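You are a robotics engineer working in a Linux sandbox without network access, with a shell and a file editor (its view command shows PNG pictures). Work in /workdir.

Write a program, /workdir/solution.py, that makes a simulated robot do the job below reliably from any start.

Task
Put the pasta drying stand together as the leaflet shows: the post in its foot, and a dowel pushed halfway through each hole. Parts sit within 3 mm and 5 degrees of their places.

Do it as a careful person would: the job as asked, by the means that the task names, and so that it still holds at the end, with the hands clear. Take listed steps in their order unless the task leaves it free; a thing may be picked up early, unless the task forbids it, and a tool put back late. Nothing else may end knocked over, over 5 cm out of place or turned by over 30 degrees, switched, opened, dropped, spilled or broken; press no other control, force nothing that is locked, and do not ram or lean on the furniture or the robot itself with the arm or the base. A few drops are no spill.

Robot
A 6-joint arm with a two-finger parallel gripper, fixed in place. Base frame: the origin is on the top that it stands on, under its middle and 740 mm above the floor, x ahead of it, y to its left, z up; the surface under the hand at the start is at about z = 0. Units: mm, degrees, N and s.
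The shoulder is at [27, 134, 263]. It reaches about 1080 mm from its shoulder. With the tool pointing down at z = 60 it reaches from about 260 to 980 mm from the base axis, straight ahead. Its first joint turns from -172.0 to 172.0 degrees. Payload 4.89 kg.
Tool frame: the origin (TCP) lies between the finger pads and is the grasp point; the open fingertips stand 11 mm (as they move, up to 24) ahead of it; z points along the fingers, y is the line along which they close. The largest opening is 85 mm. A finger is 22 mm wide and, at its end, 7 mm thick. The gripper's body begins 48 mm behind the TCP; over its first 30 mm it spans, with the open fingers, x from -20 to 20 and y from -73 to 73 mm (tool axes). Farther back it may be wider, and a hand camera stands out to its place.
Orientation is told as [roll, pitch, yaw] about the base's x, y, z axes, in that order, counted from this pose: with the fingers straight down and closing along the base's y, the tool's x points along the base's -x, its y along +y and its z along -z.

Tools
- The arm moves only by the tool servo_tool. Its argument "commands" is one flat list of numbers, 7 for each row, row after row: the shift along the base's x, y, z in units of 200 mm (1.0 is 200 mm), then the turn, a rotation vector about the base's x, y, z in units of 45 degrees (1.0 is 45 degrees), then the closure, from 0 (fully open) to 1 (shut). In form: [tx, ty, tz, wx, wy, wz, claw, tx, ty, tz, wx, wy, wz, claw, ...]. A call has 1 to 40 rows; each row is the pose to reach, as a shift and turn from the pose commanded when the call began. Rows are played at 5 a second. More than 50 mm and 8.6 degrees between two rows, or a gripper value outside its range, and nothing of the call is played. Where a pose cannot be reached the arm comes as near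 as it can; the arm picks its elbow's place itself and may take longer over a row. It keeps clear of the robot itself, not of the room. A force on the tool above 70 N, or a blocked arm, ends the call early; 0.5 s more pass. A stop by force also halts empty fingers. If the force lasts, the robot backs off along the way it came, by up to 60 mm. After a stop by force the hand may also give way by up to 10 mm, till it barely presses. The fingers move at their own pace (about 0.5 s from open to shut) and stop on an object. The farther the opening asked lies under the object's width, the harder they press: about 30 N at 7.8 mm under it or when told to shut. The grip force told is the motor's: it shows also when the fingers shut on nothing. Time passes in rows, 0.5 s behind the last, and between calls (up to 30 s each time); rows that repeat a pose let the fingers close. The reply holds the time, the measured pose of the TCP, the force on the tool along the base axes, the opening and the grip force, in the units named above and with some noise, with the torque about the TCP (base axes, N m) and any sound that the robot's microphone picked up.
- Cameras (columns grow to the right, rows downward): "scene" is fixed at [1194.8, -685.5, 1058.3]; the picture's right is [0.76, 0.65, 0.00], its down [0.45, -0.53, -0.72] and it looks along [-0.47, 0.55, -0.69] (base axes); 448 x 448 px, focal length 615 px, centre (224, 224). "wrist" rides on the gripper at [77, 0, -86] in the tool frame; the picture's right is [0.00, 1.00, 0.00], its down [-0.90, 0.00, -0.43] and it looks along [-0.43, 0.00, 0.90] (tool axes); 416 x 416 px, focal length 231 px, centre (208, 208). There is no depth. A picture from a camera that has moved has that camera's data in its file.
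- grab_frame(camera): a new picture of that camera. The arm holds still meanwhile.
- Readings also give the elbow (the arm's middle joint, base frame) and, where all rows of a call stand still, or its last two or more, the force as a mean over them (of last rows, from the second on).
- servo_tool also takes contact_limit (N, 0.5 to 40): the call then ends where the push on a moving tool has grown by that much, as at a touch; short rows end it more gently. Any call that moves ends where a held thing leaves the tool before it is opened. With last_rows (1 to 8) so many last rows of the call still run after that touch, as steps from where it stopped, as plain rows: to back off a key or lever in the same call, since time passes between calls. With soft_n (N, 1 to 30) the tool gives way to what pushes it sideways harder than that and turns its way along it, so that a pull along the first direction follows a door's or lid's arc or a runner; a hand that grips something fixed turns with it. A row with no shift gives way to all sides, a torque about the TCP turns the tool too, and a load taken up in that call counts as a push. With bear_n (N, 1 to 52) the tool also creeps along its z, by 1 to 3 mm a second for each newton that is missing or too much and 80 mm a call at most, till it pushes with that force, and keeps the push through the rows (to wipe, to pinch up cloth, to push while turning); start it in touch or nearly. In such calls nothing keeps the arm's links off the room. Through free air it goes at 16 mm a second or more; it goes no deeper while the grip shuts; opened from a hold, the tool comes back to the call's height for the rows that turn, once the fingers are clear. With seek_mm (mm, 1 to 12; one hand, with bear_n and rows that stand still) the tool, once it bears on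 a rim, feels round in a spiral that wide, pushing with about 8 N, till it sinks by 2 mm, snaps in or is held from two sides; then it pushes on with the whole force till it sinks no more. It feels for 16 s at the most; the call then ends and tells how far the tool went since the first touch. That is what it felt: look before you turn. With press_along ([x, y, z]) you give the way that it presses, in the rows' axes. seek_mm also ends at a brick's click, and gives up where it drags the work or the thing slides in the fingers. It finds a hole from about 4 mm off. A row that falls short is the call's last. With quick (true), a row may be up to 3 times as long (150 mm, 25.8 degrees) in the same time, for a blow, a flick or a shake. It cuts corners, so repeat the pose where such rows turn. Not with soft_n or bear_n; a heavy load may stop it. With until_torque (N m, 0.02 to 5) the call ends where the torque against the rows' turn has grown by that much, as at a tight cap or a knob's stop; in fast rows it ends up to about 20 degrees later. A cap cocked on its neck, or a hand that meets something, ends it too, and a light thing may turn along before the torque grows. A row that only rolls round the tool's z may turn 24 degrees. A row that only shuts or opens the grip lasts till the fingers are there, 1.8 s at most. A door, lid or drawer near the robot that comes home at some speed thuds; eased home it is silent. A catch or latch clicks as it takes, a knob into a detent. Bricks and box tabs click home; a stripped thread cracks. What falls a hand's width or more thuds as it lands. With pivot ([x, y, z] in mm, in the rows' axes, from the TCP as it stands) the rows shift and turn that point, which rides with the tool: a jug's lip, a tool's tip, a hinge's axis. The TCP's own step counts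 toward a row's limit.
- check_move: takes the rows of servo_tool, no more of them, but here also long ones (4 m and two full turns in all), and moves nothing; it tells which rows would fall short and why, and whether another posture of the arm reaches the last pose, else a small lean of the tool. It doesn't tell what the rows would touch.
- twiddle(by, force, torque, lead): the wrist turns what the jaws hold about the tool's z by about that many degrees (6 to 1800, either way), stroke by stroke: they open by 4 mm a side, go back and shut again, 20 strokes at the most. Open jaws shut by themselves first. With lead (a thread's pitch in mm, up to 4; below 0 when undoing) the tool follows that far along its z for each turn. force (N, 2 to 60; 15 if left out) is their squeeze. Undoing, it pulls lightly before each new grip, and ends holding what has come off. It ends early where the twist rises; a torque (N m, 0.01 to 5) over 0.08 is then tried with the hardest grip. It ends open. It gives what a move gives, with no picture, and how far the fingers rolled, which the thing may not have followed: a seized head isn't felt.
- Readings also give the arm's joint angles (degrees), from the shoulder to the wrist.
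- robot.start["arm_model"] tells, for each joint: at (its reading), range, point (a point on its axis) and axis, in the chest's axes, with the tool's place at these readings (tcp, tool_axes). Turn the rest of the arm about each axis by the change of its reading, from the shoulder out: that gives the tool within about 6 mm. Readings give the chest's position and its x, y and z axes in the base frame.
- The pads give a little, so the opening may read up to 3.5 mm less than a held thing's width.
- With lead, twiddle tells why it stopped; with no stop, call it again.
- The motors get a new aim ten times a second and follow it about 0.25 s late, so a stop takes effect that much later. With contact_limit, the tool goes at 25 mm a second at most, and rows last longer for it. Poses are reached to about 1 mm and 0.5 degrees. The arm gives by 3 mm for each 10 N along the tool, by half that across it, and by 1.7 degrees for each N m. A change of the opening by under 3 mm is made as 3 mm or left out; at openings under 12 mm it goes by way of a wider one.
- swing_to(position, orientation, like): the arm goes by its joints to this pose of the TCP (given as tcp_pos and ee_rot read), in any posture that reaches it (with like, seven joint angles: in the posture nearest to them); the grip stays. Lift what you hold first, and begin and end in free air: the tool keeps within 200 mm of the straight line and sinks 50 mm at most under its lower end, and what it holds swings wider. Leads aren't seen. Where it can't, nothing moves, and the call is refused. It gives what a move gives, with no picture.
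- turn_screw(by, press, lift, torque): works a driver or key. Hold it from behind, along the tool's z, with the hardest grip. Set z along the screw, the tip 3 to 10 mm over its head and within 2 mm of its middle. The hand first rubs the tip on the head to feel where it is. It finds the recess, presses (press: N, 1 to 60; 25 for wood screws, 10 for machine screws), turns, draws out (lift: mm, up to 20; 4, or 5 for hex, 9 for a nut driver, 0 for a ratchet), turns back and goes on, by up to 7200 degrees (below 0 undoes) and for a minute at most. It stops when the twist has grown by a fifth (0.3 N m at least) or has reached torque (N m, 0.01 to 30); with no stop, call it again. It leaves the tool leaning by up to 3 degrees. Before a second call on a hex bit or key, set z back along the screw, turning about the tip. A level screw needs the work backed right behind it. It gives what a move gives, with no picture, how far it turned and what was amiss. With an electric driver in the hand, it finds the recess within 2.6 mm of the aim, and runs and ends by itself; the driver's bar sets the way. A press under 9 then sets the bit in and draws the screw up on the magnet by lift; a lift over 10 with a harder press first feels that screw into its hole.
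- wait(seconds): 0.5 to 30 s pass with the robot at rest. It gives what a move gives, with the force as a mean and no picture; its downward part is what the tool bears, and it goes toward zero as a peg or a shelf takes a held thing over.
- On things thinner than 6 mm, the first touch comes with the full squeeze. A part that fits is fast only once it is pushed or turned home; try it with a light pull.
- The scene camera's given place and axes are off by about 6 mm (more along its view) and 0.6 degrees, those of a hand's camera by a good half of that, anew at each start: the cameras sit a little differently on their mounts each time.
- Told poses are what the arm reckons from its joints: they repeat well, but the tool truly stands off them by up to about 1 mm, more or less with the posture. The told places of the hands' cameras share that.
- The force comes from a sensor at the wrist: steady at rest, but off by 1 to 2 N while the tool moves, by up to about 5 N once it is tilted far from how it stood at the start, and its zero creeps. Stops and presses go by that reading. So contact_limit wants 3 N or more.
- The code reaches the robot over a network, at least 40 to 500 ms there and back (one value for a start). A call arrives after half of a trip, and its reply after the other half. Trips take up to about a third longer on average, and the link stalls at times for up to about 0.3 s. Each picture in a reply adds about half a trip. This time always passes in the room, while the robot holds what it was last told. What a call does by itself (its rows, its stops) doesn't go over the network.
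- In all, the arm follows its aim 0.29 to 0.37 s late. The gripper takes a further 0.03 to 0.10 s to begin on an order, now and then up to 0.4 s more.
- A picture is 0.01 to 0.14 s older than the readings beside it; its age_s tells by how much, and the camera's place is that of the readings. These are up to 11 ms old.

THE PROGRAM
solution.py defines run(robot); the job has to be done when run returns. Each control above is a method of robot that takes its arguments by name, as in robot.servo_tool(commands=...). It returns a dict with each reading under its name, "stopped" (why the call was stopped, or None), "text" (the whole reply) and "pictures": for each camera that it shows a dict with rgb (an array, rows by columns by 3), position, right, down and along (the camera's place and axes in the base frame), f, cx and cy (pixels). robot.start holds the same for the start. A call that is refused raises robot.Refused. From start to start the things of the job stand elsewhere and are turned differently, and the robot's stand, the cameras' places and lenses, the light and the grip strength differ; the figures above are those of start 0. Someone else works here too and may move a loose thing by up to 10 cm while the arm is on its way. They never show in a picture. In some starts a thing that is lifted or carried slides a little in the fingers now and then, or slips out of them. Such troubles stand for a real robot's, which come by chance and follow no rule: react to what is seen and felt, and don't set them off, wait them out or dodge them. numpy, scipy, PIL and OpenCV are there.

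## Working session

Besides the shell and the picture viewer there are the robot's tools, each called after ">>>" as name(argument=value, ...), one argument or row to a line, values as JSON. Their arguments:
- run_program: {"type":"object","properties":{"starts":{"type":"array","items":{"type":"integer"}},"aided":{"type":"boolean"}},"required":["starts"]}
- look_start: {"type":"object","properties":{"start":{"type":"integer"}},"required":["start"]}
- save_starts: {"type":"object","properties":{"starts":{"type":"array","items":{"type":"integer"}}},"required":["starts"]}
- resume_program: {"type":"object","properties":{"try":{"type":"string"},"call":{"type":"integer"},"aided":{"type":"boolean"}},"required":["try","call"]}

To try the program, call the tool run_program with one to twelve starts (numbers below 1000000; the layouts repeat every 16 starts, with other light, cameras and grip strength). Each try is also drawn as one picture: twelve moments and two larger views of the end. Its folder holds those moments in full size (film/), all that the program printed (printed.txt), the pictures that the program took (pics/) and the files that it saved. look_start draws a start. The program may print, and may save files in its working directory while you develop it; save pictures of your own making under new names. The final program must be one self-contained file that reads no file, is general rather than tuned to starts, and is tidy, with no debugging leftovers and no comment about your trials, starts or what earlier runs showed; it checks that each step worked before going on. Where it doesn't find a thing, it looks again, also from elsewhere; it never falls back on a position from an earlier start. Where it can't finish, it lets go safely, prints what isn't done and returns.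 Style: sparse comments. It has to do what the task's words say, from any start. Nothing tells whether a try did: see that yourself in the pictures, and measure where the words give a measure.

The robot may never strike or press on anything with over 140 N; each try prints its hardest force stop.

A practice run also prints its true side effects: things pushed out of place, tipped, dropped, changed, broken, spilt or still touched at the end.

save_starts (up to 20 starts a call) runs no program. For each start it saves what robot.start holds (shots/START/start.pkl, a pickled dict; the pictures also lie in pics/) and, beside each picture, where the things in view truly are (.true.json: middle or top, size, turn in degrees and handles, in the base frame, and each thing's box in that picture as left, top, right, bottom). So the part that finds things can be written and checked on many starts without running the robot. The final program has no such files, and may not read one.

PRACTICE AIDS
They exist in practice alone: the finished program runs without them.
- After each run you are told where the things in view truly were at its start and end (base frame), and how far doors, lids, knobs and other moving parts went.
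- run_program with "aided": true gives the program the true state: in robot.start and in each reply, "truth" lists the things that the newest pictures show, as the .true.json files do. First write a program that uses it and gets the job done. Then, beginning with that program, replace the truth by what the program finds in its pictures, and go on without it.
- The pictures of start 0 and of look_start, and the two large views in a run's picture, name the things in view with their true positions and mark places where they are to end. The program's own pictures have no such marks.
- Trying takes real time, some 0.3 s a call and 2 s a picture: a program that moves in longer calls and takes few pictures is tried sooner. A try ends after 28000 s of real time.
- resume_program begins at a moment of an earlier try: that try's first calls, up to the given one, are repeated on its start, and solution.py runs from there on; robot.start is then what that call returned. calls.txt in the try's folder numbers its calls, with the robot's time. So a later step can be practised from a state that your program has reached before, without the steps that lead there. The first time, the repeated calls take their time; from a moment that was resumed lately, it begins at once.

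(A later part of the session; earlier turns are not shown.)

>>> run_program(
  starts=[164,168,169,170,171,172,173,174,175],
)

```text
start 164: the program ran to its end; ended at 715 s after 346 calls; force stops 0; side effects: none; picture: runs/040_start164/film.png
truly, at the start (base frame, mm): round foot middle [125.0, -552.0, 14.0], turned -81.0 degrees; drilled post middle [19.0, -447.0, 17.0], turned 90.0 degrees; dowel middle [216.0, -851.0, 21.0], turned 74.0 degrees; dowel middle [171.0, -839.0, 21.0], turned 74.0 degrees; dowel middle [127.0, -827.0, 21.0], turned 74.0 degrees; dowel middle [266.0, -246.0, 21.0], turned 101.0 degrees; dowel middle [219.0, -255.0, 21.0], turned 101.0 degrees; dowel middle [176.0, -263.0, 21.0], turned 101.0 degrees; dowel rest middle [220.0, -255.0, 11.0], turned 101.0 degrees
truly, at the end (base frame, mm): round foot middle [121.0, -550.0, 14.0], turned -81.0 degrees; drilled post middle [121.0, -550.0, 148.0], turned -81.0 degrees; dowel middle [121.0, -550.0, 128.0], turned -81.0 degrees; dowel middle [121.0, -550.0, 176.0], turned 159.0 degrees; dowel middle [121.0, -550.0, 200.0], turned 9.0 degrees; dowel middle [121.0, -551.0, 248.0], turned -111.0 degrees; dowel middle [121.0, -550.0, 224.0], turned -141.0 degrees; dowel middle [121.0, -550.0, 152.0], turned 129.0 degrees
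The stand is assembled.

start 168: the program ran to its end; ended at 716 s after 339 calls; force stops 0; side effects: none; picture: runs/040_start168/film.png
truly, at the start (base frame, mm): round foot middle [5.0, -553.0, 14.0], turned -92.0 degrees; drilled post middle [267.0, -344.0, 17.0], turned 9.0 degrees; dowel middle [132.0, -839.0, 21.0], turned 89.0 degrees; dowel middle [85.0, -838.0, 21.0], turned 89.0 degrees; dowel middle [40.0, -837.0, 21.0], turned 89.0 degrees; dowel middle [183.0, -294.0, 21.0], turned 90.0 degrees; dowel middle [136.0, -294.0, 21.0], turned 90.0 degrees; dowel middle [91.0, -294.0, 21.0], turned 90.0 degrees; dowel rest middle [136.0, -294.0, 11.0], turned 90.0 degrees
truly, at the end (base frame, mm): round foot middle [4.0, -554.0, 14.0], turned -95.0 degrees; drilled post middle [4.0, -553.0, 148.0], turned -95.0 degrees; dowel middle [5.0, -554.0, 128.0], turned 84.0 degrees; dowel middle [5.0, -554.0, 200.0], turned 174.0 degrees; dowel middle [6.0, -553.0, 224.0], turned -156.0 degrees; dowel middle [5.0, -553.0, 248.0], turned -126.0 degrees; dowel middle [5.0, -553.0, 152.0], turned 115.0 degrees; dowel middle [3.0, -552.0, 176.0], turned 145.0 degrees; leaflet middle [-198.0, -654.0, 133.0], turned 90.0 degrees
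The stand is assembled.

start 169: the program ran to its end; ended at 843 s after 388 calls; force stops 0; side effects: none; picture: runs/040_start169/film.png
truly, at the start (base frame, mm): round foot middle [143.0, -531.0, 14.0], turned 83.0 degrees; drilled post middle [-53.0, -414.0, 17.0], turned -152.0 degrees; dowel middle [267.0, -788.0, 21.0], turned 81.0 degrees; dowel middle [220.0, -780.0, 21.0], turned 81.0 degrees; dowel middle [176.0, -773.0, 21.0], turned 81.0 degrees; dowel middle [273.0, -235.0, 21.0], turned 84.0 degrees; dowel middle [226.0, -230.0, 21.0], turned 84.0 degrees; dowel middle [182.0, -225.0, 21.0], turned 84.0 degrees
truly, at the end (base frame, mm): round foot middle [143.0, -531.0, 14.0], turned 84.0 degrees; drilled post middle [143.0, -531.0, 148.0], turned -96.0 degrees; dowel middle [143.0, -531.0, 128.0], turned -97.0 degrees; dowel middle [143.0, -531.0, 176.0], turned 144.0 degrees; dowel middle [143.0, -531.0, 200.0], turned 174.0 degrees; dowel middle [142.0, -531.0, 248.0], turned 54.0 degrees; dowel middle [143.0, -531.0, 224.0], turned -156.0 degrees; dowel middle [142.0, -531.0, 152.0], turned 114.0 degrees
post: the post is not where it was
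The stand is assembled.

start 170: the program ran to its end; ended at 779 s after 340 calls; force stops 0; side effects: none; picture: runs/040_start170/film.png
truly, at the start (base frame, mm): round foot middle [537.0, -108.0, 14.0], turned -83.0 degrees; drilled post middle [686.0, -30.0, 17.0], turned 165.0 degrees; dowel middle [312.0, -385.0, 21.0], turned -10.0 degrees; dowel middle [320.0, -339.0, 21.0], turned -10.0 degrees; dowel middle [328.0, -295.0, 21.0], turned -10.0 degrees; dowel middle [854.0, -313.0, 21.0], turned -9.0 degrees; dowel middle [861.0, -266.0, 21.0], turned -9.0 degrees; dowel middle [869.0, -222.0, 21.0], turned -9.0 degrees; orzo jar middle [930.0, 195.0, 63.0], turned 10.0 degrees; post block middle [740.0, -95.0, 13.0], turned 0.0 degrees; durum flour bag middle [1070.0, 185.0, 90.0], turned -8.0 degrees; leaflet middle [372.0, 115.0, 133.0], turned -3.0 degrees
truly, at the end (base frame, mm): round foot middle [539.0, -106.0, 14.0], turned -86.0 degrees; drilled post middle [539.0, -106.0, 148.0], turned -86.0 degrees; dowel middle [539.0, -105.0, 248.0], turned -116.0 degrees; dowel middle [539.0, -107.0, 200.0], turned 3.0 degrees; dowel middle [539.0, -106.0, 152.0], turned -55.0 degrees; dowel middle [540.0, -106.0, 224.0], turned -146.0 degrees; dowel middle [539.0, -106.0, 176.0], turned 154.0 degrees; dowel middle [539.0, -106.0, 128.0], turned 93.0 degrees
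The stand is assembled.

start 171: the program ran to its end; ended at 848 s after 359 calls; force stops 0; side effects: none; picture: runs/040_start171/film.png
truly, at the start (base frame, mm): round foot middle [7.0, -538.0, 14.0], turned 91.0 degrees; drilled post middle [173.0, -525.0, 17.0], turned 50.0 degrees; dowel middle [106.0, -777.0, 21.0], turned 102.0 degrees; dowel middle [59.0, -787.0, 21.0], turned 102.0 degrees; dowel middle [16.0, -796.0, 21.0], turned 102.0 degrees; dowel middle [293.0, -280.0, 21.0], turned 86.0 degrees; dowel middle [246.0, -277.0, 21.0], turned 86.0 degrees; dowel middle [201.0, -274.0, 21.0], turned 86.0 degrees; dowel rest middle [247.0, -277.0, 11.0], turned 86.0 degrees
truly, at the end (base frame, mm): round foot middle [7.0, -536.0, 14.0], turned 92.0 degrees; drilled post middle [7.0, -536.0, 148.0], turned -88.0 degrees; dowel middle [7.0, -536.0, 152.0], turned 122.0 degrees; dowel middle [7.0, -536.0, 176.0], turned 151.0 degrees; dowel middle [7.0, -537.0, 128.0], turned 92.0 degrees; dowel middle [7.0, -536.0, 248.0], turned -118.0 degrees; dowel middle [7.0, -536.0, 224.0], turned -148.0 degrees; dowel middle [7.0, -536.0, 200.0], turned -178.0 degrees
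The stand is assembled.

start 172: the program ran to its end; ended at 1602 s after 546 calls; force stops 0; side effects: none; picture: runs/040_start172/film.png
truly, at the start (base frame, mm): round foot middle [278.0, 494.0, 14.0], turned 69.0 degrees; drilled post middle [507.0, 479.0, 17.0], turned 139.0 degrees; dowel middle [460.0, 735.0, 21.0], turned -136.0 degrees; dowel middle [493.0, 701.0, 21.0], turned -136.0 degrees; dowel middle [524.0, 669.0, 21.0], turned -136.0 degrees; dowel middle [-2.0, 382.0, 21.0], turned -131.0 degrees; dowel middle [33.0, 350.0, 21.0], turned -131.0 degrees; dowel middle [67.0, 321.0, 21.0], turned -131.0 degrees; leaflet middle [660.0, 353.0, 133.0], turned -144.0 degrees; post block middle [258.0, 251.0, 13.0], turned -135.0 degrees; dowel rest middle [493.0, 702.0, 11.0], turned -136.0 degrees
truly, at the end (base frame, mm): round foot middle [278.0, 495.0, 14.0], turned 69.0 degrees; drilled post middle [278.0, 495.0, 148.0], turned -110.0 degrees; dowel middle [279.0, 494.0, 152.0], turned -81.0 degrees; dowel middle [278.0, 495.0, 176.0], turned -50.0 degrees; dowel middle [279.0, 495.0, 128.0], turned 69.0 degrees; dowel middle [-3.0, 383.0, 21.0], turned -131.0 degrees; dowel middle [278.0, 494.0, 224.0], turned -171.0 degrees; dowel middle [279.0, 495.0, 200.0], turned 160.0 degrees
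dowel 6: the arm was stopped on its way (None)
dowel 6: the arm was stopped on its way (None)
dowel 6: the arm was stopped on its way (None)
dowel 6: the arm was stopped on its way (None)
dowel 6: the arm was stopped on its way (None)
dowel 6: the arm was stopped on its way (None)
dowel 6: the arm was stopped on its way (None)
dowel 6: the arm was stopped on its way (None)
dowel 6: the arm was stopped on its way (None)
dowel 6: the arm was stopped on its way (None)
Not done: dowel 6

start 173: the program ran to its end; ended at 609 s after 287 calls; force stops 0; side effects: none; picture: runs/040_start173/film.png
truly, at the start (base frame, mm): round foot middle [562.0, 171.0, 14.0], turned -157.0 degrees; drilled post middle [582.0, -15.0, 17.0], turned -78.0 degrees; dowel middle [863.0, 144.0, 21.0], turned -174.0 degrees; dowel middle [867.0, 97.0, 21.0], turned -174.0 degrees; dowel middle [872.0, 53.0, 21.0], turned -174.0 degrees; dowel middle [303.0, 291.0, 21.0], turned 175.0 degrees; dowel middle [300.0, 244.0, 21.0], turned 175.0 degrees; dowel middle [296.0, 199.0, 21.0], turned 175.0 degrees; dowel rest middle [300.0, 244.0, 11.0], turned 175.0 degrees
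truly, at the end (base frame, mm): round foot middle [562.0, 171.0, 14.0], turned -157.0 degrees; drilled post middle [562.0, 170.0, 148.0], turned 113.0 degrees; dowel middle [562.0, 169.0, 128.0], turned -67.0 degrees; dowel middle [562.0, 170.0, 176.0], turned 173.0 degrees; dowel middle [562.0, 171.0, 224.0], turned -127.0 degrees; dowel middle [562.0, 170.0, 248.0], turned -97.0 degrees; dowel middle [562.0, 170.0, 200.0], turned 23.0 degrees; dowel middle [562.0, 170.0, 152.0], turned 143.0 degrees
The stand is assembled.

start 174: the program ran to its end; ended at 711 s after 346 calls; force stops 0; side effects: none; picture: runs/040_start174/film.png
truly, at the start (base frame, mm): round foot middle [533.0, -296.0, 14.0], turned -22.0 degrees; drilled post middle [780.0, -345.0, 17.0], turned 71.0 degrees; dowel middle [271.0, -396.0, 21.0], turned 3.0 degrees; dowel middle [269.0, -349.0, 21.0], turned 3.0 degrees; dowel middle [267.0, -304.0, 21.0], turned 3.0 degrees; dowel middle [827.0, -277.0, 21.0], turned 2.0 degrees; dowel middle [825.0, -230.0, 21.0], turned 2.0 degrees; dowel middle [824.0, -185.0, 21.0], turned 2.0 degrees; orzo jar middle [930.0, 195.0, 63.0], turned 10.0 degrees; post block middle [740.0, -95.0, 13.0], turned 0.0 degrees; durum flour bag middle [1070.0, 185.0, 90.0], turned -8.0 degrees; dowel rest middle [825.0, -231.0, 11.0], turned 2.0 degrees; leaflet middle [418.0, 11.0, 133.0], turned -6.0 degrees
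truly, at the end (base frame, mm): round foot middle [533.0, -296.0, 14.0], turned -22.0 degrees; drilled post middle [533.0, -296.0, 148.0], turned 158.0 degrees; dowel middle [533.0, -295.0, 248.0], turned 128.0 degrees; dowel middle [533.0, -296.0, 224.0], turned -82.0 degrees; dowel middle [534.0, -295.0, 200.0], turned 68.0 degrees; dowel middle [533.0, -296.0, 176.0], turned 38.0 degrees; dowel middle [533.0, -296.0, 152.0], turned -172.0 degrees; dowel middle [533.0, -296.0, 128.0], turned 158.0 degrees
The stand is assembled.

start 175: the program ran to its end; ended at 1333 s after 528 calls; force stops 0; side effects: none; picture: runs/040_start175/film.png
truly, at the start (base frame, mm): round foot middle [317.0, 460.0, 14.0], turned -29.0 degrees; drilled post middle [367.0, 223.0, 17.0], turned -46.0 degrees; dowel middle [456.0, 678.0, 21.0], turned -123.0 degrees; dowel middle [495.0, 652.0, 21.0], turned -123.0 degrees; dowel middle [533.0, 627.0, 21.0], turned -123.0 degrees; dowel middle [19.0, 394.0, 21.0], turned -142.0 degrees; dowel middle [48.0, 357.0, 21.0], turned -142.0 degrees; dowel middle [75.0, 321.0, 21.0], turned -142.0 degrees; post block middle [258.0, 251.0, 13.0], turned -135.0 degrees; orzo jar middle [329.0, -88.0, 63.0], turned -125.0 degrees; dowel rest middle [48.0, 357.0, 11.0], turned -142.0 degrees
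truly, at the end (base frame, mm): round foot middle [320.0, 457.0, 14.0], turned -29.0 degrees; drilled post middle [320.0, 457.0, 148.0], turned 61.0 degrees; dowel middle [320.0, 458.0, 176.0], turned -59.0 degrees; dowel middle [321.0, 457.0, 152.0], turned -89.0 degrees; dowel middle [321.0, 458.0, 128.0], turned 61.0 degrees; dowel middle [320.0, 458.0, 200.0], turned -29.0 degrees; dowel middle [320.0, 457.0, 224.0], turned 1.0 degrees; dowel middle [321.0, 457.0, 248.0], turned 31.0 degrees
post: no way to bring the post to the foot
post: the tenon did not go into the socket
dowel 3: the arm was stopped on its way (stopped in row 6: the held thing left the tool; the commanded pose is now the measured one)
The stand is assembled.
```

```bash
cd /workdir && cmp full.py solution.py && cp solution.py final_040.py; awk '{printf "%s:%s%s ", $1,$2,($4=="grab_frame"?"G":"")}' runs/040_start172/calls.txt | fold -w 250 | tail -16 | head -9; echo; ls runs/040_start172/pics | grep png | tr '\n' ' '
```

```text
47.3 188:452.6 189:454.3 190:454.7G 191:456.7 192:459.6 193:461.4 194:464.6 195:474.0 196:475.3 197:475.7G 198:478.3 199:480.4 200:482.1 201:484.2 202:486.1 203:488.0 204:489.9 205:492.0 206:493.9 207:496.0 208:498.1 209:500.1 210:502.0 211:504.1 212
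:506.1 213:508.0 214:509.9 215:512.4 216:514.5 217:518.4 218:518.8G 219:520.9 220:527.4 221:527.9G 222:531.4 223:536.8 224:538.7 225:539.1G 226:541.0 227:544.3 228:546.2 229:549.2 230:559.0 231:561.4 232:561.9G 233:564.2 234:566.3 235:568.0 236:570.1
 237:572.2 238:574.1 239:576.1 240:578.0 241:579.9 242:582.0 243:584.1 244:586.0 245:588.1 246:590.1 247:592.1 248:594.2 249:596.1 250:598.4 251:600.5 252:603.8 253:604.3G 254:606.4 255:612.9 256:613.4G 257:618.0 258:621.1 259:621.6G 260:623.5 261:62
6.5 262:628.4 263:631.5 264:637.5 265:644.0 266:649.1 267:651.0 268:653.3 269:655.4 270:657.1 271:663.2 272:663.7G 273:668.0 274:668.5G 275:673.2 276:673.7G 277:677.8 278:678.3G 279:693.6 280:694.0G 281:697.9 282:698.4G 283:703.0 284:707.1 285:707.6G
 286:709.5 287:712.4 288:714.3 289:717.4 290:723.3 291:729.1 292:734.1 293:736.0 294:738.3 295:740.4 296:742.1 297:748.9 298:749.4G 299:753.1 300:753.5G 301:758.7 302:759.1G 303:763.0 304:763.5G 305:780.0 306:782.1 307:782.6G 308:786.8 309:787.2G 310
:791.4 311:794.5 312:795.0G 313:796.9 314:799.9 315:801.8 316:804.9 317:813.4 318:823.1 319:828.8 320:833.9 321:835.8 322:838.2 323:840.3 324:842.0 325:848.8 326:849.2G 327:853.6 328:854.0G 329:858.7 330:859.1G 331:863.1 332:863.5G 333:877.8 334:878.
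2G 335:883.8 336:884.2G 337:888.4 338:894.1 339:894.5G 340:896.4 341:899.5 342:901.4 343:904.5 344:910.0 345:916.2 346:921.3 347:923.2 348:925.5 349:927.5 350:929.2 351:936.3 352:936.8G 353:941.3 354:941.8G 355:946.7 356:947.1G 357:951.0 358:951.5G 3
59:966.2 360:966.6G 361:970.6 362:971.0G 363:975.6 364:981.9 365:988.0 366:988.5G 367:990.4 368:993.5 369:995.4 370:998.6 371:1009.6 372:1014.1 373:1023.9 374:1030.4 375:1035.7 376:1037.6 377:1040.0 378:1042.1 379:1047.4 380:1047.8G 381:1054.0 382:10
56.5 383:1056.9G 384:1059.5 385:1064.5 386:1067.8 387:1070.9 388:1073.8 389:1076.1 390:1079.2 391:1079.6G 392:1085.6 393:1086.1G 394:1088.3 395:1090.0 396:1096.1 397:1096.5G 398:1100.9 399:1101.3G 400:1106.0 401:1106.5G 402:1110.6 403:1111.0G 404:112

000_scene.png 000_wrist.png 001_scene.png 005_wrist.png 007_wrist.png 011_wrist.png 014_wrist.png 017_wrist.png 019_wrist.png 023_wrist.png 025_wrist.png 028_wrist.png 030_wrist.png 033_wrist.png 035_wrist.png 038_wrist.png 040_wrist.png 044_wrist.png 049_wrist.png 057_wrist.png 060_wrist.png 069_wrist.png 073_wrist.png 077_wrist.png 082_wrist.png 091_wrist.png 116_wrist.png 119_wrist.png 123_wrist.png 130_wrist.png 150_wrist.png 168_wrist.png 171_wrist.png 176_wrist.png 183_wrist.png 203_wrist.png 220_wrist.png 223_wrist.png 228_wrist.png 236_wrist.png 258_wrist.png 262_wrist.png 266_wrist.png 274_wrist.png 296_wrist.png 299_wrist.png 302_wrist.png 317_wrist.png 319_wrist.png 321_wrist.png 323_wrist.png 326_wrist.png 328_wrist.png 331_wrist.png 345_wrist.png 347_wrist.png 349_wrist.png 351_wrist.png 355_wrist.png 357_wrist.png 360_wrist.png 375_wrist.png 377_wrist.png 379_wrist.png 381_wrist.png 384_wrist.png 386_wrist.png 389_wrist.png 403_wrist.png 405_wrist.png 407_wrist.png 409_wrist.png 411_wrist.png 413_wrist.png 418_wrist.png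 433_wrist.png 436_wrist.png 444_wrist.png 447_wrist.png 451_wrist.png 453_wrist.png 455_wrist.png 457_wrist.png 459_wrist.png 462_wrist.png 466_wrist.png 479_wrist.png 481_wrist.png 483_wrist.png 485_wrist.png 488_wrist.png 490_wrist.png 493_wrist.png 506_wrist.png 508_wrist.png 511_wrist.png 513_wrist.png 516_wrist.png 518_wrist.png 521_wrist.png 535_wrist.png 537_wrist.png 539_wrist.png 541_wrist.png 544_wrist.png 547_wrist.png 552_wrist.png 567_wrist.png 569_wrist.png 571_wrist.png 573_wrist.png 576_wrist.png 578_wrist.png 581_wrist.png 593_wrist.png 596_wrist.png 605_wrist.png 607_wrist.png 
```

View /workdir/runs/040_start172/film.png

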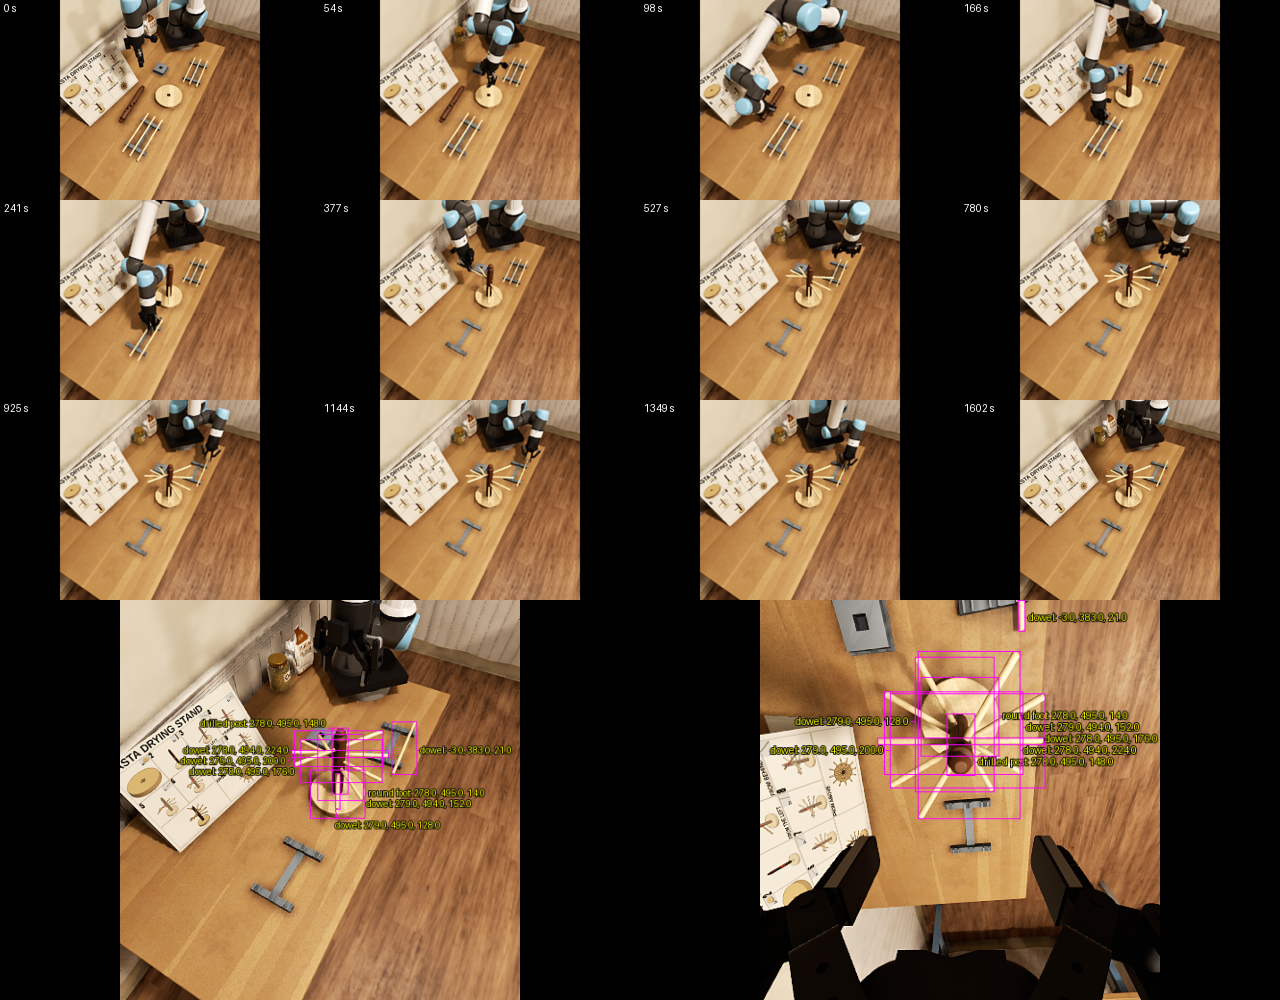

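```bash
cd /workdir && ls && wc -l src/* && sed -n 255,300p runs/040_start172/calls.txt | cut -c1-260
```

```text
__pycache__
build.sh
collect.py
crop.py
dbg.py
dev.py
e1.py
e2.py
e60.py
e61.py
e62.py
e63.py
e64.py
e65.py
e66.py
e67.py
e68.py
e69.py
e70.py
e71.py
e72.py
e73.py
e74.py
e75.py
e76.py
e77.py
e78.py
ed.py
ends.py
feas.py
final_038.py
final_040.py
full.py
full_old.py
lay.py
lib0.py
logs.py
m004.pkl
m1.npy
m1.py
m2.npy
m2.py
mc.py
mont.py
off.pkl
offs.py
ov.py
pf.py
pics
pm.py
pushes.py
raw.py
runs
s1.txt
s2.txt
s2a.txt
s2b.txt
shots
showlog.py
sim.py
sim2.py
sim3.py
sim4.py
solution.py
src
src_bak33
src_bak37
start0
stub.py
summ.py
t_14.py
t_a.py
t_aim.py
t_aim2.py
t_aim3.py
t_aimv.py
t_b.py
t_c.py
t_cl.py
t_coarse.py
t_col.py
t_d.py
t_dist.py
t_e.py
t_ends.py
t_fd.py
t_fd2.py
t_fe.py
t_feat.py
t_fit.py
t_flip.py
t_ft.py
t_ft2.py
t_ft3.py
t_hd.py
t_held.py
t_held2.py
t_hp.py
t_hp2.py
t_hp3.py
t_l6.py
t_l7.py
t_leaf.py
t_leaf2.py
t_leaf3.py
t_leaf4.py
t_leaf5.py
t_lf.py
t_lf2.py
t_meas.py
t_meas2.py
t_mnt.py
t_mr.py
t_mr2.py
t_off.py
t_pose.py
t_post.py
t_post2.py
t_reg.py
t_route.py
t_sd.py
t_sh.py
t_show.py
t_six.py
t_six2.py
t_six3.py
t_slide.py
t_so.py
t_spine.py
t_sv.py
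t_tip.py
t_wall.py
t_x.py
truthlib.py
view
vis0.py
   101 src/p0_head.py
    58 src/p1_kin.py
   161 src/p2_room.py
   155 src/p3_view.py
   185 src/p4_find.py
   281 src/p5_fit.py
   154 src/p6_arm.py
   907 src/p7_job.py
  2002 total
255 612.9 s servo_tool
256 613.4 s grab_frame
257 618.0 s servo_tool
258 621.1 s servo_tool
259 621.6 s grab_frame
260 623.5 s servo_tool
261 626.5 s servo_tool
262 628.4 s servo_tool
263 631.5 s servo_tool
264 637.5 s servo_tool
265 644.0 s servo_tool
266 649.1 s servo_tool
267 651.0 s servo_tool
268 653.3 s servo_tool
269 655.4 s servo_tool
270 657.1 s servo_tool
271 663.2 s servo_tool
272 663.7 s grab_frame
273 668.0 s servo_tool
274 668.5 s grab_frame
275 673.2 s servo_tool
276 673.7 s grab_frame
277 677.8 s servo_tool
278 678.3 s grab_frame
279 693.6 s servo_tool
280 694.0 s grab_frame
281 697.9 s servo_tool
282 698.4 s grab_frame
283 703.0 s servo_tool
284 707.1 s servo_tool
285 707.6 s grab_frame
286 709.5 s servo_tool
287 712.4 s servo_tool
288 714.3 s servo_tool
289 717.4 s servo_tool
290 723.3 s servo_tool
291 729.1 s servo_tool
292 734.1 s servo_tool
293 736.0 s servo_tool
294 738.3 s servo_tool
295 740.4 s servo_tool
296 742.1 s servo_tool
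297 748.9 s servo_tool
298 749.4 s grab_frame
299 753.1 s servo_tool
300 753.5 s grab_frame
```

```bash
cd /workdir && cat src/p0_head.py src/p1*.py src/p2*.py
```

```text
"""Assembles the pasta drying stand: the post into its foot, then a dowel halfway through each hole."""
import copy
import itertools

import cv2
import numpy as np
from scipy.optimize import least_squares
from scipy.spatial import cKDTree
from scipy.spatial.transform import Rotation

# The parts, in mm. The post's frame: origin at its middle, z to the knob, x along the lowest hole.
FOOT_R, FOOT_TOP, SOCKET = 85.0, 28.0, 10.25
POST_R, POST_HALF, SHOULDER, KNOB, TENON = 17.0, 142.5, -119.5, 132.0, 10.0
SEAT_Z = FOOT_TOP - SHOULDER
HOLES = [(-19.6 + 24.0 * k, 30.0 * k) for k in range(6)]
DOWEL_R, DOWEL_HALF, REST_Z, REST_SPINE = 5.0, 130.0, 21.0, 6.5
LEAFLET_TOP = np.array([(-210.0, 156, 265), (210, 156, 265)])
TABLE_DEPTH = 680.0
# The holders are less warm in colour than the table by at least this much.
GREY = -0.42

# The robot's stand.
PLATE = np.array([(-145.0, -210, 66), (160, 130, 102)])
MAST = np.array([(-105.0, -155, 100), (-105, -155, 1200)])

# The hand, in the tool frame.
DOWN = np.diag([-1.0, 1.0, -1.0])
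PALM_HALF, PALM_Z = 18.0, -55.0
FULL_OPENING, NARROW = 85.0, 24.0
X, Y, Z = np.eye(3)


class Trouble(Exception):
    """A step that did not work."""


def unit(v):
    return v / np.linalg.norm(v, axis=-1, keepdims=True)


def heading(degrees):
    a = np.radians(degrees)
    return np.stack([np.cos(a), np.sin(a), 0 * a], -1)


def azimuth(v):
    return np.degrees(np.arctan2(v[1], v[0]))


def wrap(angle, period=360.0):
    return (angle + period / 2) % period - period / 2


def turn(degrees):
    """The rotation matrix of a rotation vector in degrees."""
    return cv2.Rodrigues(np.radians(np.asarray(degrees, float)))[0]


def turn_between(a, b):
    return np.degrees(Rotation.from_matrix(b[:3, :3] @ a[:3, :3].T).as_rotvec())


def pose(position=(0, 0, 0), rotation=np.eye(3)):
    T = np.eye(4)
    T[:3, :3], T[:3, 3] = rotation, position
    return T


def shifted(T, shift):
    return pose(T[:3, 3] + shift, T[:3, :3])


def turned(T, degrees, about):
    R = turn(degrees)
    return pose(about + R @ (T[:3, 3] - about), R @ T[:3, :3])


def swung(T, middle, axis):
    """Pose T moved to this middle, with its z axis turned the short way onto this one."""
    return pose(middle, turn(np.degrees(np.cross(T[:3, 2], unit(axis)))) @ T[:3, :3])


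def place(T, points):
    return np.asarray(points) @ T[:3, :3].T + T[:3, 3]


def inverse(T):
    return np.linalg.inv(T)


def level_pose(position, yaw):
    return pose(position, turn(yaw * Z))


def line(start, end, step=35.0, angle=7.0):
    """Poses along the straight way from start (left out) to end."""
    shift, spin = end[:3, 3] - start[:3, 3], turn_between(start, end)
    n = max(1, int(np.ceil(max(np.linalg.norm(shift) / step, np.linalg.norm(spin) / angle))))
    return [pose(start[:3, 3] + shift * i / n, turn(spin * i / n) @ start[:3, :3]) for i in range(1, n + 1)]


class Kinematics:
    """The arm in its elbow-up posture."""

    def __init__(self, start):
        model = start["arm_model"]
        at, point, axis = (np.array(model[key], float) for key in ("at", "point", "axis"))
        limits = np.delete(np.array(model["range"], float), 2, 0)
        margin = np.array([2, 2, 2, 2, 2, 6])
        self.low, self.high = limits[:, 0] + margin, limits[:, 1] - margin
        self.low[[1, 2, 4]], self.high[[0, 2, 4]] = (-32, 14, 20), (122, 156, 160)
        self.base = point[0] + [0, 0, start["chest position"][2]]
        local = (point - point[0]) @ turn(at[0] * Z)
        self.side_upper, self.side_fore, self.side_wrist = local[1, 1], local[3, 1], local[6, 1]
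        self.upper = np.linalg.norm((local[3] - local[1])[::2])
        self.fore = np.linalg.norm((local[4] - local[3])[::2])
        self.wrist = abs((point[6] - point[5]) @ axis[5])
        self.hand = abs((np.array(model["tcp"]) - point[5]) @ axis[6])

    def forward(self, q):
        """Tool poses and the arm's key points for an array of joint angles."""
        q = np.radians(np.atleast_2d(q))
        out = heading(np.degrees(q[:, 0]))
        side = np.cross(Z, out)
        pitch = q[:, 1] + q[:, 2] - q[:, 3]

        def leaning(angle):
            return out * np.sin(angle)[:, None] + Z * np.cos(angle)[:, None]

        elbow = self.base + self.upper * leaning(q[:, 1])
        forearm_end = elbow + self.fore * leaning(q[:, 1] + q[:, 2])
        centre = forearm_end + self.wrist * leaning(pitch + np.pi / 2) + self.side_wrist * side
        inner = Rotation.from_euler("YXZ", np.column_stack([pitch, np.pi / 2 - q[:, 4], -q[:, 5]]))
        T = np.tile(np.eye(4), (len(q), 1, 1))
        T[:, :3, :3] = (Rotation.from_rotvec(q[:, :1] * Z) * inner).as_matrix() @ DOWN
        T[:, :3, 3] = centre + self.hand * T[:, :3, 2]
        return T, dict(side=side, shoulder=self.base + self.side_upper * side, elbow=elbow + self.side_upper * side,
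                       fore=elbow + self.side_fore * side, wrist1=forearm_end + self.side_fore * side,
                       wrist2=forearm_end + self.side_wrist * side, wrist3=centre)

    def solve(self, T):
        """Joint angles for an array of tool poses; rows of NaN where one is out of reach."""
        T = np.reshape(T, (-1, 4, 4))
        w = T[:, :3, 3] - self.hand * T[:, :3, 2] - self.base
        with np.errstate(invalid="ignore"):
            reach = np.sqrt(w[:, 0] ** 2 + w[:, 1] ** 2 - self.side_wrist ** 2)
            q1 = np.arctan2(w[:, 1], w[:, 0]) - np.arctan2(self.side_wrist, np.nan_to_num(reach))
            inner = Rotation.from_rotvec(-q1[:, None] * Z).as_matrix() @ T[:, :3, :3] @ DOWN
            pitch = np.arctan2(inner[:, 0, 2], inner[:, 2, 2])
            q5 = np.pi / 2 + np.arcsin(np.clip(inner[:, 1, 2], -1, 1))
            q6 = -np.arctan2(inner[:, 1, 0], inner[:, 1, 1])
            r, z = reach - self.wrist * np.cos(pitch), w[:, 2] + self.wrist * np.sin(pitch)
            q3 = np.arccos((r * r + z * z - self.upper ** 2 - self.fore ** 2) / (2 * self.upper * self.fore))
            q2 = np.arctan2(r, z) - np.arctan2(self.fore * np.sin(q3), self.upper + self.fore * np.cos(q3))
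            q = np.degrees(np.column_stack([wrap(q1, 2 * np.pi), q2, q3, q2 + q3 - pitch, q5, q6]))
            q[~(np.all((q >= self.low) & (q <= self.high), 1) & (reach > 110))] = np.nan
        return q


def rod_distance(points, a, b):
    along = b - a
    share = np.clip(np.sum((points - a) * along, -1) / np.sum(along * along, -1), 0, 1)
    return np.linalg.norm(points - a - share[..., None] * along, axis=-1)


def box_distance(points, low, high):
    gap = np.maximum(np.subtract(low, points), points - high)
    return np.linalg.norm(np.maximum(gap, 0), axis=-1) + np.minimum(gap.max(-1), 0)


def rod_ends(T, half):
    return place(T, [-half * Z, half * Z])


def rod_spheres(T, half, radius):
    """Spheres along a rod that lies on the z axis of T."""
    points = np.linspace(*rod_ends(T, half), 11)
    return np.column_stack([points, np.full(len(points), radius)])


class Room:
    """What the arm must keep clear of, and ways round it."""

    CLUTTER, TALL = 36.0, 290.0
    BODY = np.array([(0, 0, -60, 26), (0, 0, -100, 42), (0, 0, -135, 44), (0, 0, -170, 44), (0, 0, -205, 46),
                     (0, 0, -242, 55), (0, 0, -268, 46), (80, 0, -97, 25), (55, 0, -110, 16),
                     (-47, 10, -91, 21), (-47, -10, -91, 21)], float)
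    # How far the first joint may turn towards the stand's mast, by the second joint's angle.
    TURN_LIMIT = ((-5, 2, 22, 30, 40, 45, 50, 54), (-105.5, -108, -107.5, -109.5, -114.5, -119.5, -129, -140))

    def __init__(self, kin):
        self.kin = kin
        self.leaflet = None
        self.wall = None
        self.rods = []
        self.ceiling = self.TALL
        self.random = np.random.default_rng(0)

    def fixed_distances(self, points, mast=True):
        """Distances to the robot's stand, the leaflet, the wall and what is stored along the wall."""
        gaps = [box_distance(points, *PLATE), rod_distance(points, *MAST) - (34 if mast else 14)]
        if self.leaflet is not None:
            x, y, z = np.moveaxis(place(inverse(self.leaflet), points), -1, 0)
            sides = np.stack([np.abs(x) - 210, np.maximum(0.508 * z - 0.861 * y, y - 195), z - 265], -1)
            gaps.append(np.linalg.norm(np.maximum(sides, 0), axis=-1) + np.minimum(sides.max(-1), 0))
        if self.wall is not None:
            depth = place(inverse(self.wall), points)[..., 1]
            gaps += [-depth, np.maximum(-depth - 100, points[..., 2] - 180)]
        return np.array(gaps)

    def inside(self, points):
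        """How far the points lie in from the table's front edge."""
        return place(inverse(self.wall), points)[..., 1] + TABLE_DEPTH

    def link_spheres(self, key):
        """Middles and radii of spheres that cover the arm's links, with the joint housings at their ends."""
        cap = key["wrist2"] + 20 * unit(key["wrist2"] - key["wrist3"])
        links = [(key["shoulder"], key["elbow"], 52, 52, 7), (key["wrist1"], key["wrist2"], 50, 50, 3),
                 (cap, key["wrist3"], 46, 46, 4)]
        links += [(key["fore"] + s * key["side"], key["wrist1"] + s * key["side"], 66, 49, 11) for s in (20, -20)]
        return (np.concatenate([np.linspace(a, b, n, axis=1) for a, b, _, _, n in links], 1)[:, 1:],
                np.concatenate([np.linspace(*link[2:]) for link in links])[1:])

    def gaps(self, q, opening, held=None, working=False):
        """The gap to each obstacle for each row of joint angles. At work, the fingers and load may touch the parts."""
        q = np.atleast_2d(q)
        valid = ~np.isnan(q).any(1)
        T, key = self.kin.forward(np.nan_to_num(q))
        half = opening / 2
        tips = np.array([(0, s * y, z, r) for s in (1, -1) for y, z, r in
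                         ((half + 3, 10, 14), (half + 8, -12, 15), (half / 2 + 28, -38, 20), (46, -62, 22))])
        spheres = np.vstack([self.BODY, tips] + ([] if held is None else [held]))
        points = np.einsum("nij,sj->nsi", T[:, :3, :3], spheres[:, :3]) + T[:, None, :3, 3]
        gaps = list(self.fixed_distances(points) - spheres[:, 3])
        base = np.broadcast_to(self.kin.base, key["elbow"].shape)
        for a, b, radius in ((base - 170 * Z, base + 20 * Z, 72), (base, key["shoulder"], 72),
                             (key["shoulder"], key["elbow"], 55), (key["fore"], key["wrist1"], 30),
                             (key["wrist1"] - 20 * key["side"], key["wrist1"], 52)):
            gaps.append(rod_distance(points, a[:, None], b[:, None]) - radius - spheres[:, 3] + 10)
        if working:
            spheres, points = self.BODY, points[:, :len(self.BODY)]
        links, widths = self.link_spheres(key)
        gaps += list(self.fixed_distances(links, mast=False) - widths)
        points = np.concatenate([points, links], 1)
        radii = np.concatenate([spheres[:, 3] - (15 if working else 0), widths])
        far = np.linalg.norm(points[..., :2] - self.kin.base[:2], axis=-1) > 230
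        gaps.append(points[..., 2] - np.where(far, self.ceiling, self.CLUTTER) - radii)
        gaps += [rod_distance(points, a, b) - radius - radii for a, b, radius in self.rods]
        if self.leaflet is not None:
            tip = base + 160 * unit(key["shoulder"] - base)
            gaps.append(12 + 10 * (rod_distance(place(self.leaflet, LEAFLET_TOP), base[:, None], tip[:, None]) - 62))
        gaps.append(12 + 10 * (q[:, :1] - np.interp(q[:, 1:2], *self.TURN_LIMIT)))
        return np.where(valid[:, None], np.column_stack([gap.min(1) for gap in gaps]), -1000.0)

    def clearance(self, q, opening, held=None, working=False):
        return self.gaps(q, opening, held, working).min(1)

    def work_cost(self, corners, opening, held=None):
        """Grows as straight moves through these tool poses come near things; infinite where they cannot be made."""
        q = self.kin.solve([corners[0]] + [T for a, b in zip(corners, corners[1:]) for T in line(a, b)])
        if not np.abs(np.diff(q, axis=0)).max() < 30:
            return np.inf
        gap = self.clearance(q, opening, held, working=True).min()
        return max(0, 30 - gap) if gap > 12 else np.inf

    def effort(self, a, b):
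        return np.linalg.norm((b - a) * (12, 10, 7, 4, 4, 2.5), axis=-1)

    def lengths(self, ways, held):
        """The effort along each way. A load is best kept over the table, so stretches past its edge count for more."""
        starts, ends = np.array(ways)[:, :-1], np.array(ways)[:, 1:]
        legs = self.effort(starts, ends)
        if held is not None:
            T = self.kin.forward(np.linspace(starts, ends, 5).reshape(-1, 6))[0]
            outside = ramp(self.inside(T[:, :3, :3] @ held[:, :3].mean(0) + T[:, :3, 3]), 90, 10)
            legs *= 1 + 5 * outside.reshape(5, *legs.shape).mean(0)
        return legs.sum(1)

    def sweep(self, corners):
        legs = [np.linspace(a, b, int(self.effort(a, b) / 22) + 2)[1:] for a, b in zip(corners, corners[1:])]
        return np.vstack([corners[0]] + legs)

    def route(self, start, goal, opening, held=None):
        """A short free way between two sets of joint angles, or None. It draws away from what is near its ends."""
        if np.isnan(goal).any():
            return None
        ends = list(zip((start, goal), self.gaps([start, goal], opening, held)))

        def free(corners, margin):
            q = self.sweep(corners)
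            wanted = np.min([gaps - 3 + 0.12 * self.effort(q, end)[:, None] for end, gaps in ends], 0)
            return bool(np.all(self.gaps(q, opening, held) >= np.minimum(margin, wanted)))

        def near(q, margin):
            T = self.kin.forward(q)[0][0]
            shifts = [(0, 0, h) for h in (40, 90, 160, 240, 320)]
            shifts += list(self.random.uniform((-220, -220, 0), (220, 220, 340), (40, 3)))
            shifts += list(self.random.uniform((-110, -110, -20), (110, 110, 70), (30, 3)))
            options = self.kin.solve([shifted(T, shift) for shift in shifts])
            return [q] + list(options[self.clearance(options, opening, held) > min(margin, 25)])

        handy = self.lengths([[start, goal]], held)[0] <= 1.3 * self.effort(start, goal)
        for margin in (45, 25, 14):
            if handy and free([start, goal], margin):
                return self.sweep([start, goal])
            outs = [q for q in near(start, margin) if free([start, q], margin)]
            ins = [q for q in near(goal, margin) if free([q, goal], margin)]
            ways = [[start, a, b, goal] for a in outs for b in ins]
            ways = [ways[i] for i in np.argsort(self.lengths(ways, held))]
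            ways = ways[:100] + ways[100::max(1, len(ways) // 200)]
            for _ in range(200 if ways else 0):
                way = ways[self.random.integers(len(ways))]
                middle = (way[1] + way[2]) / 2 + self.random.normal(0, (15, 15, 20, 25, 15, 30))
                ways.append(way[:2] + [np.clip(middle, self.kin.low, self.kin.high)] + way[2:])
            for way in ways:
                if free(way, margin):
                    return self.sweep(way)
        return None
```

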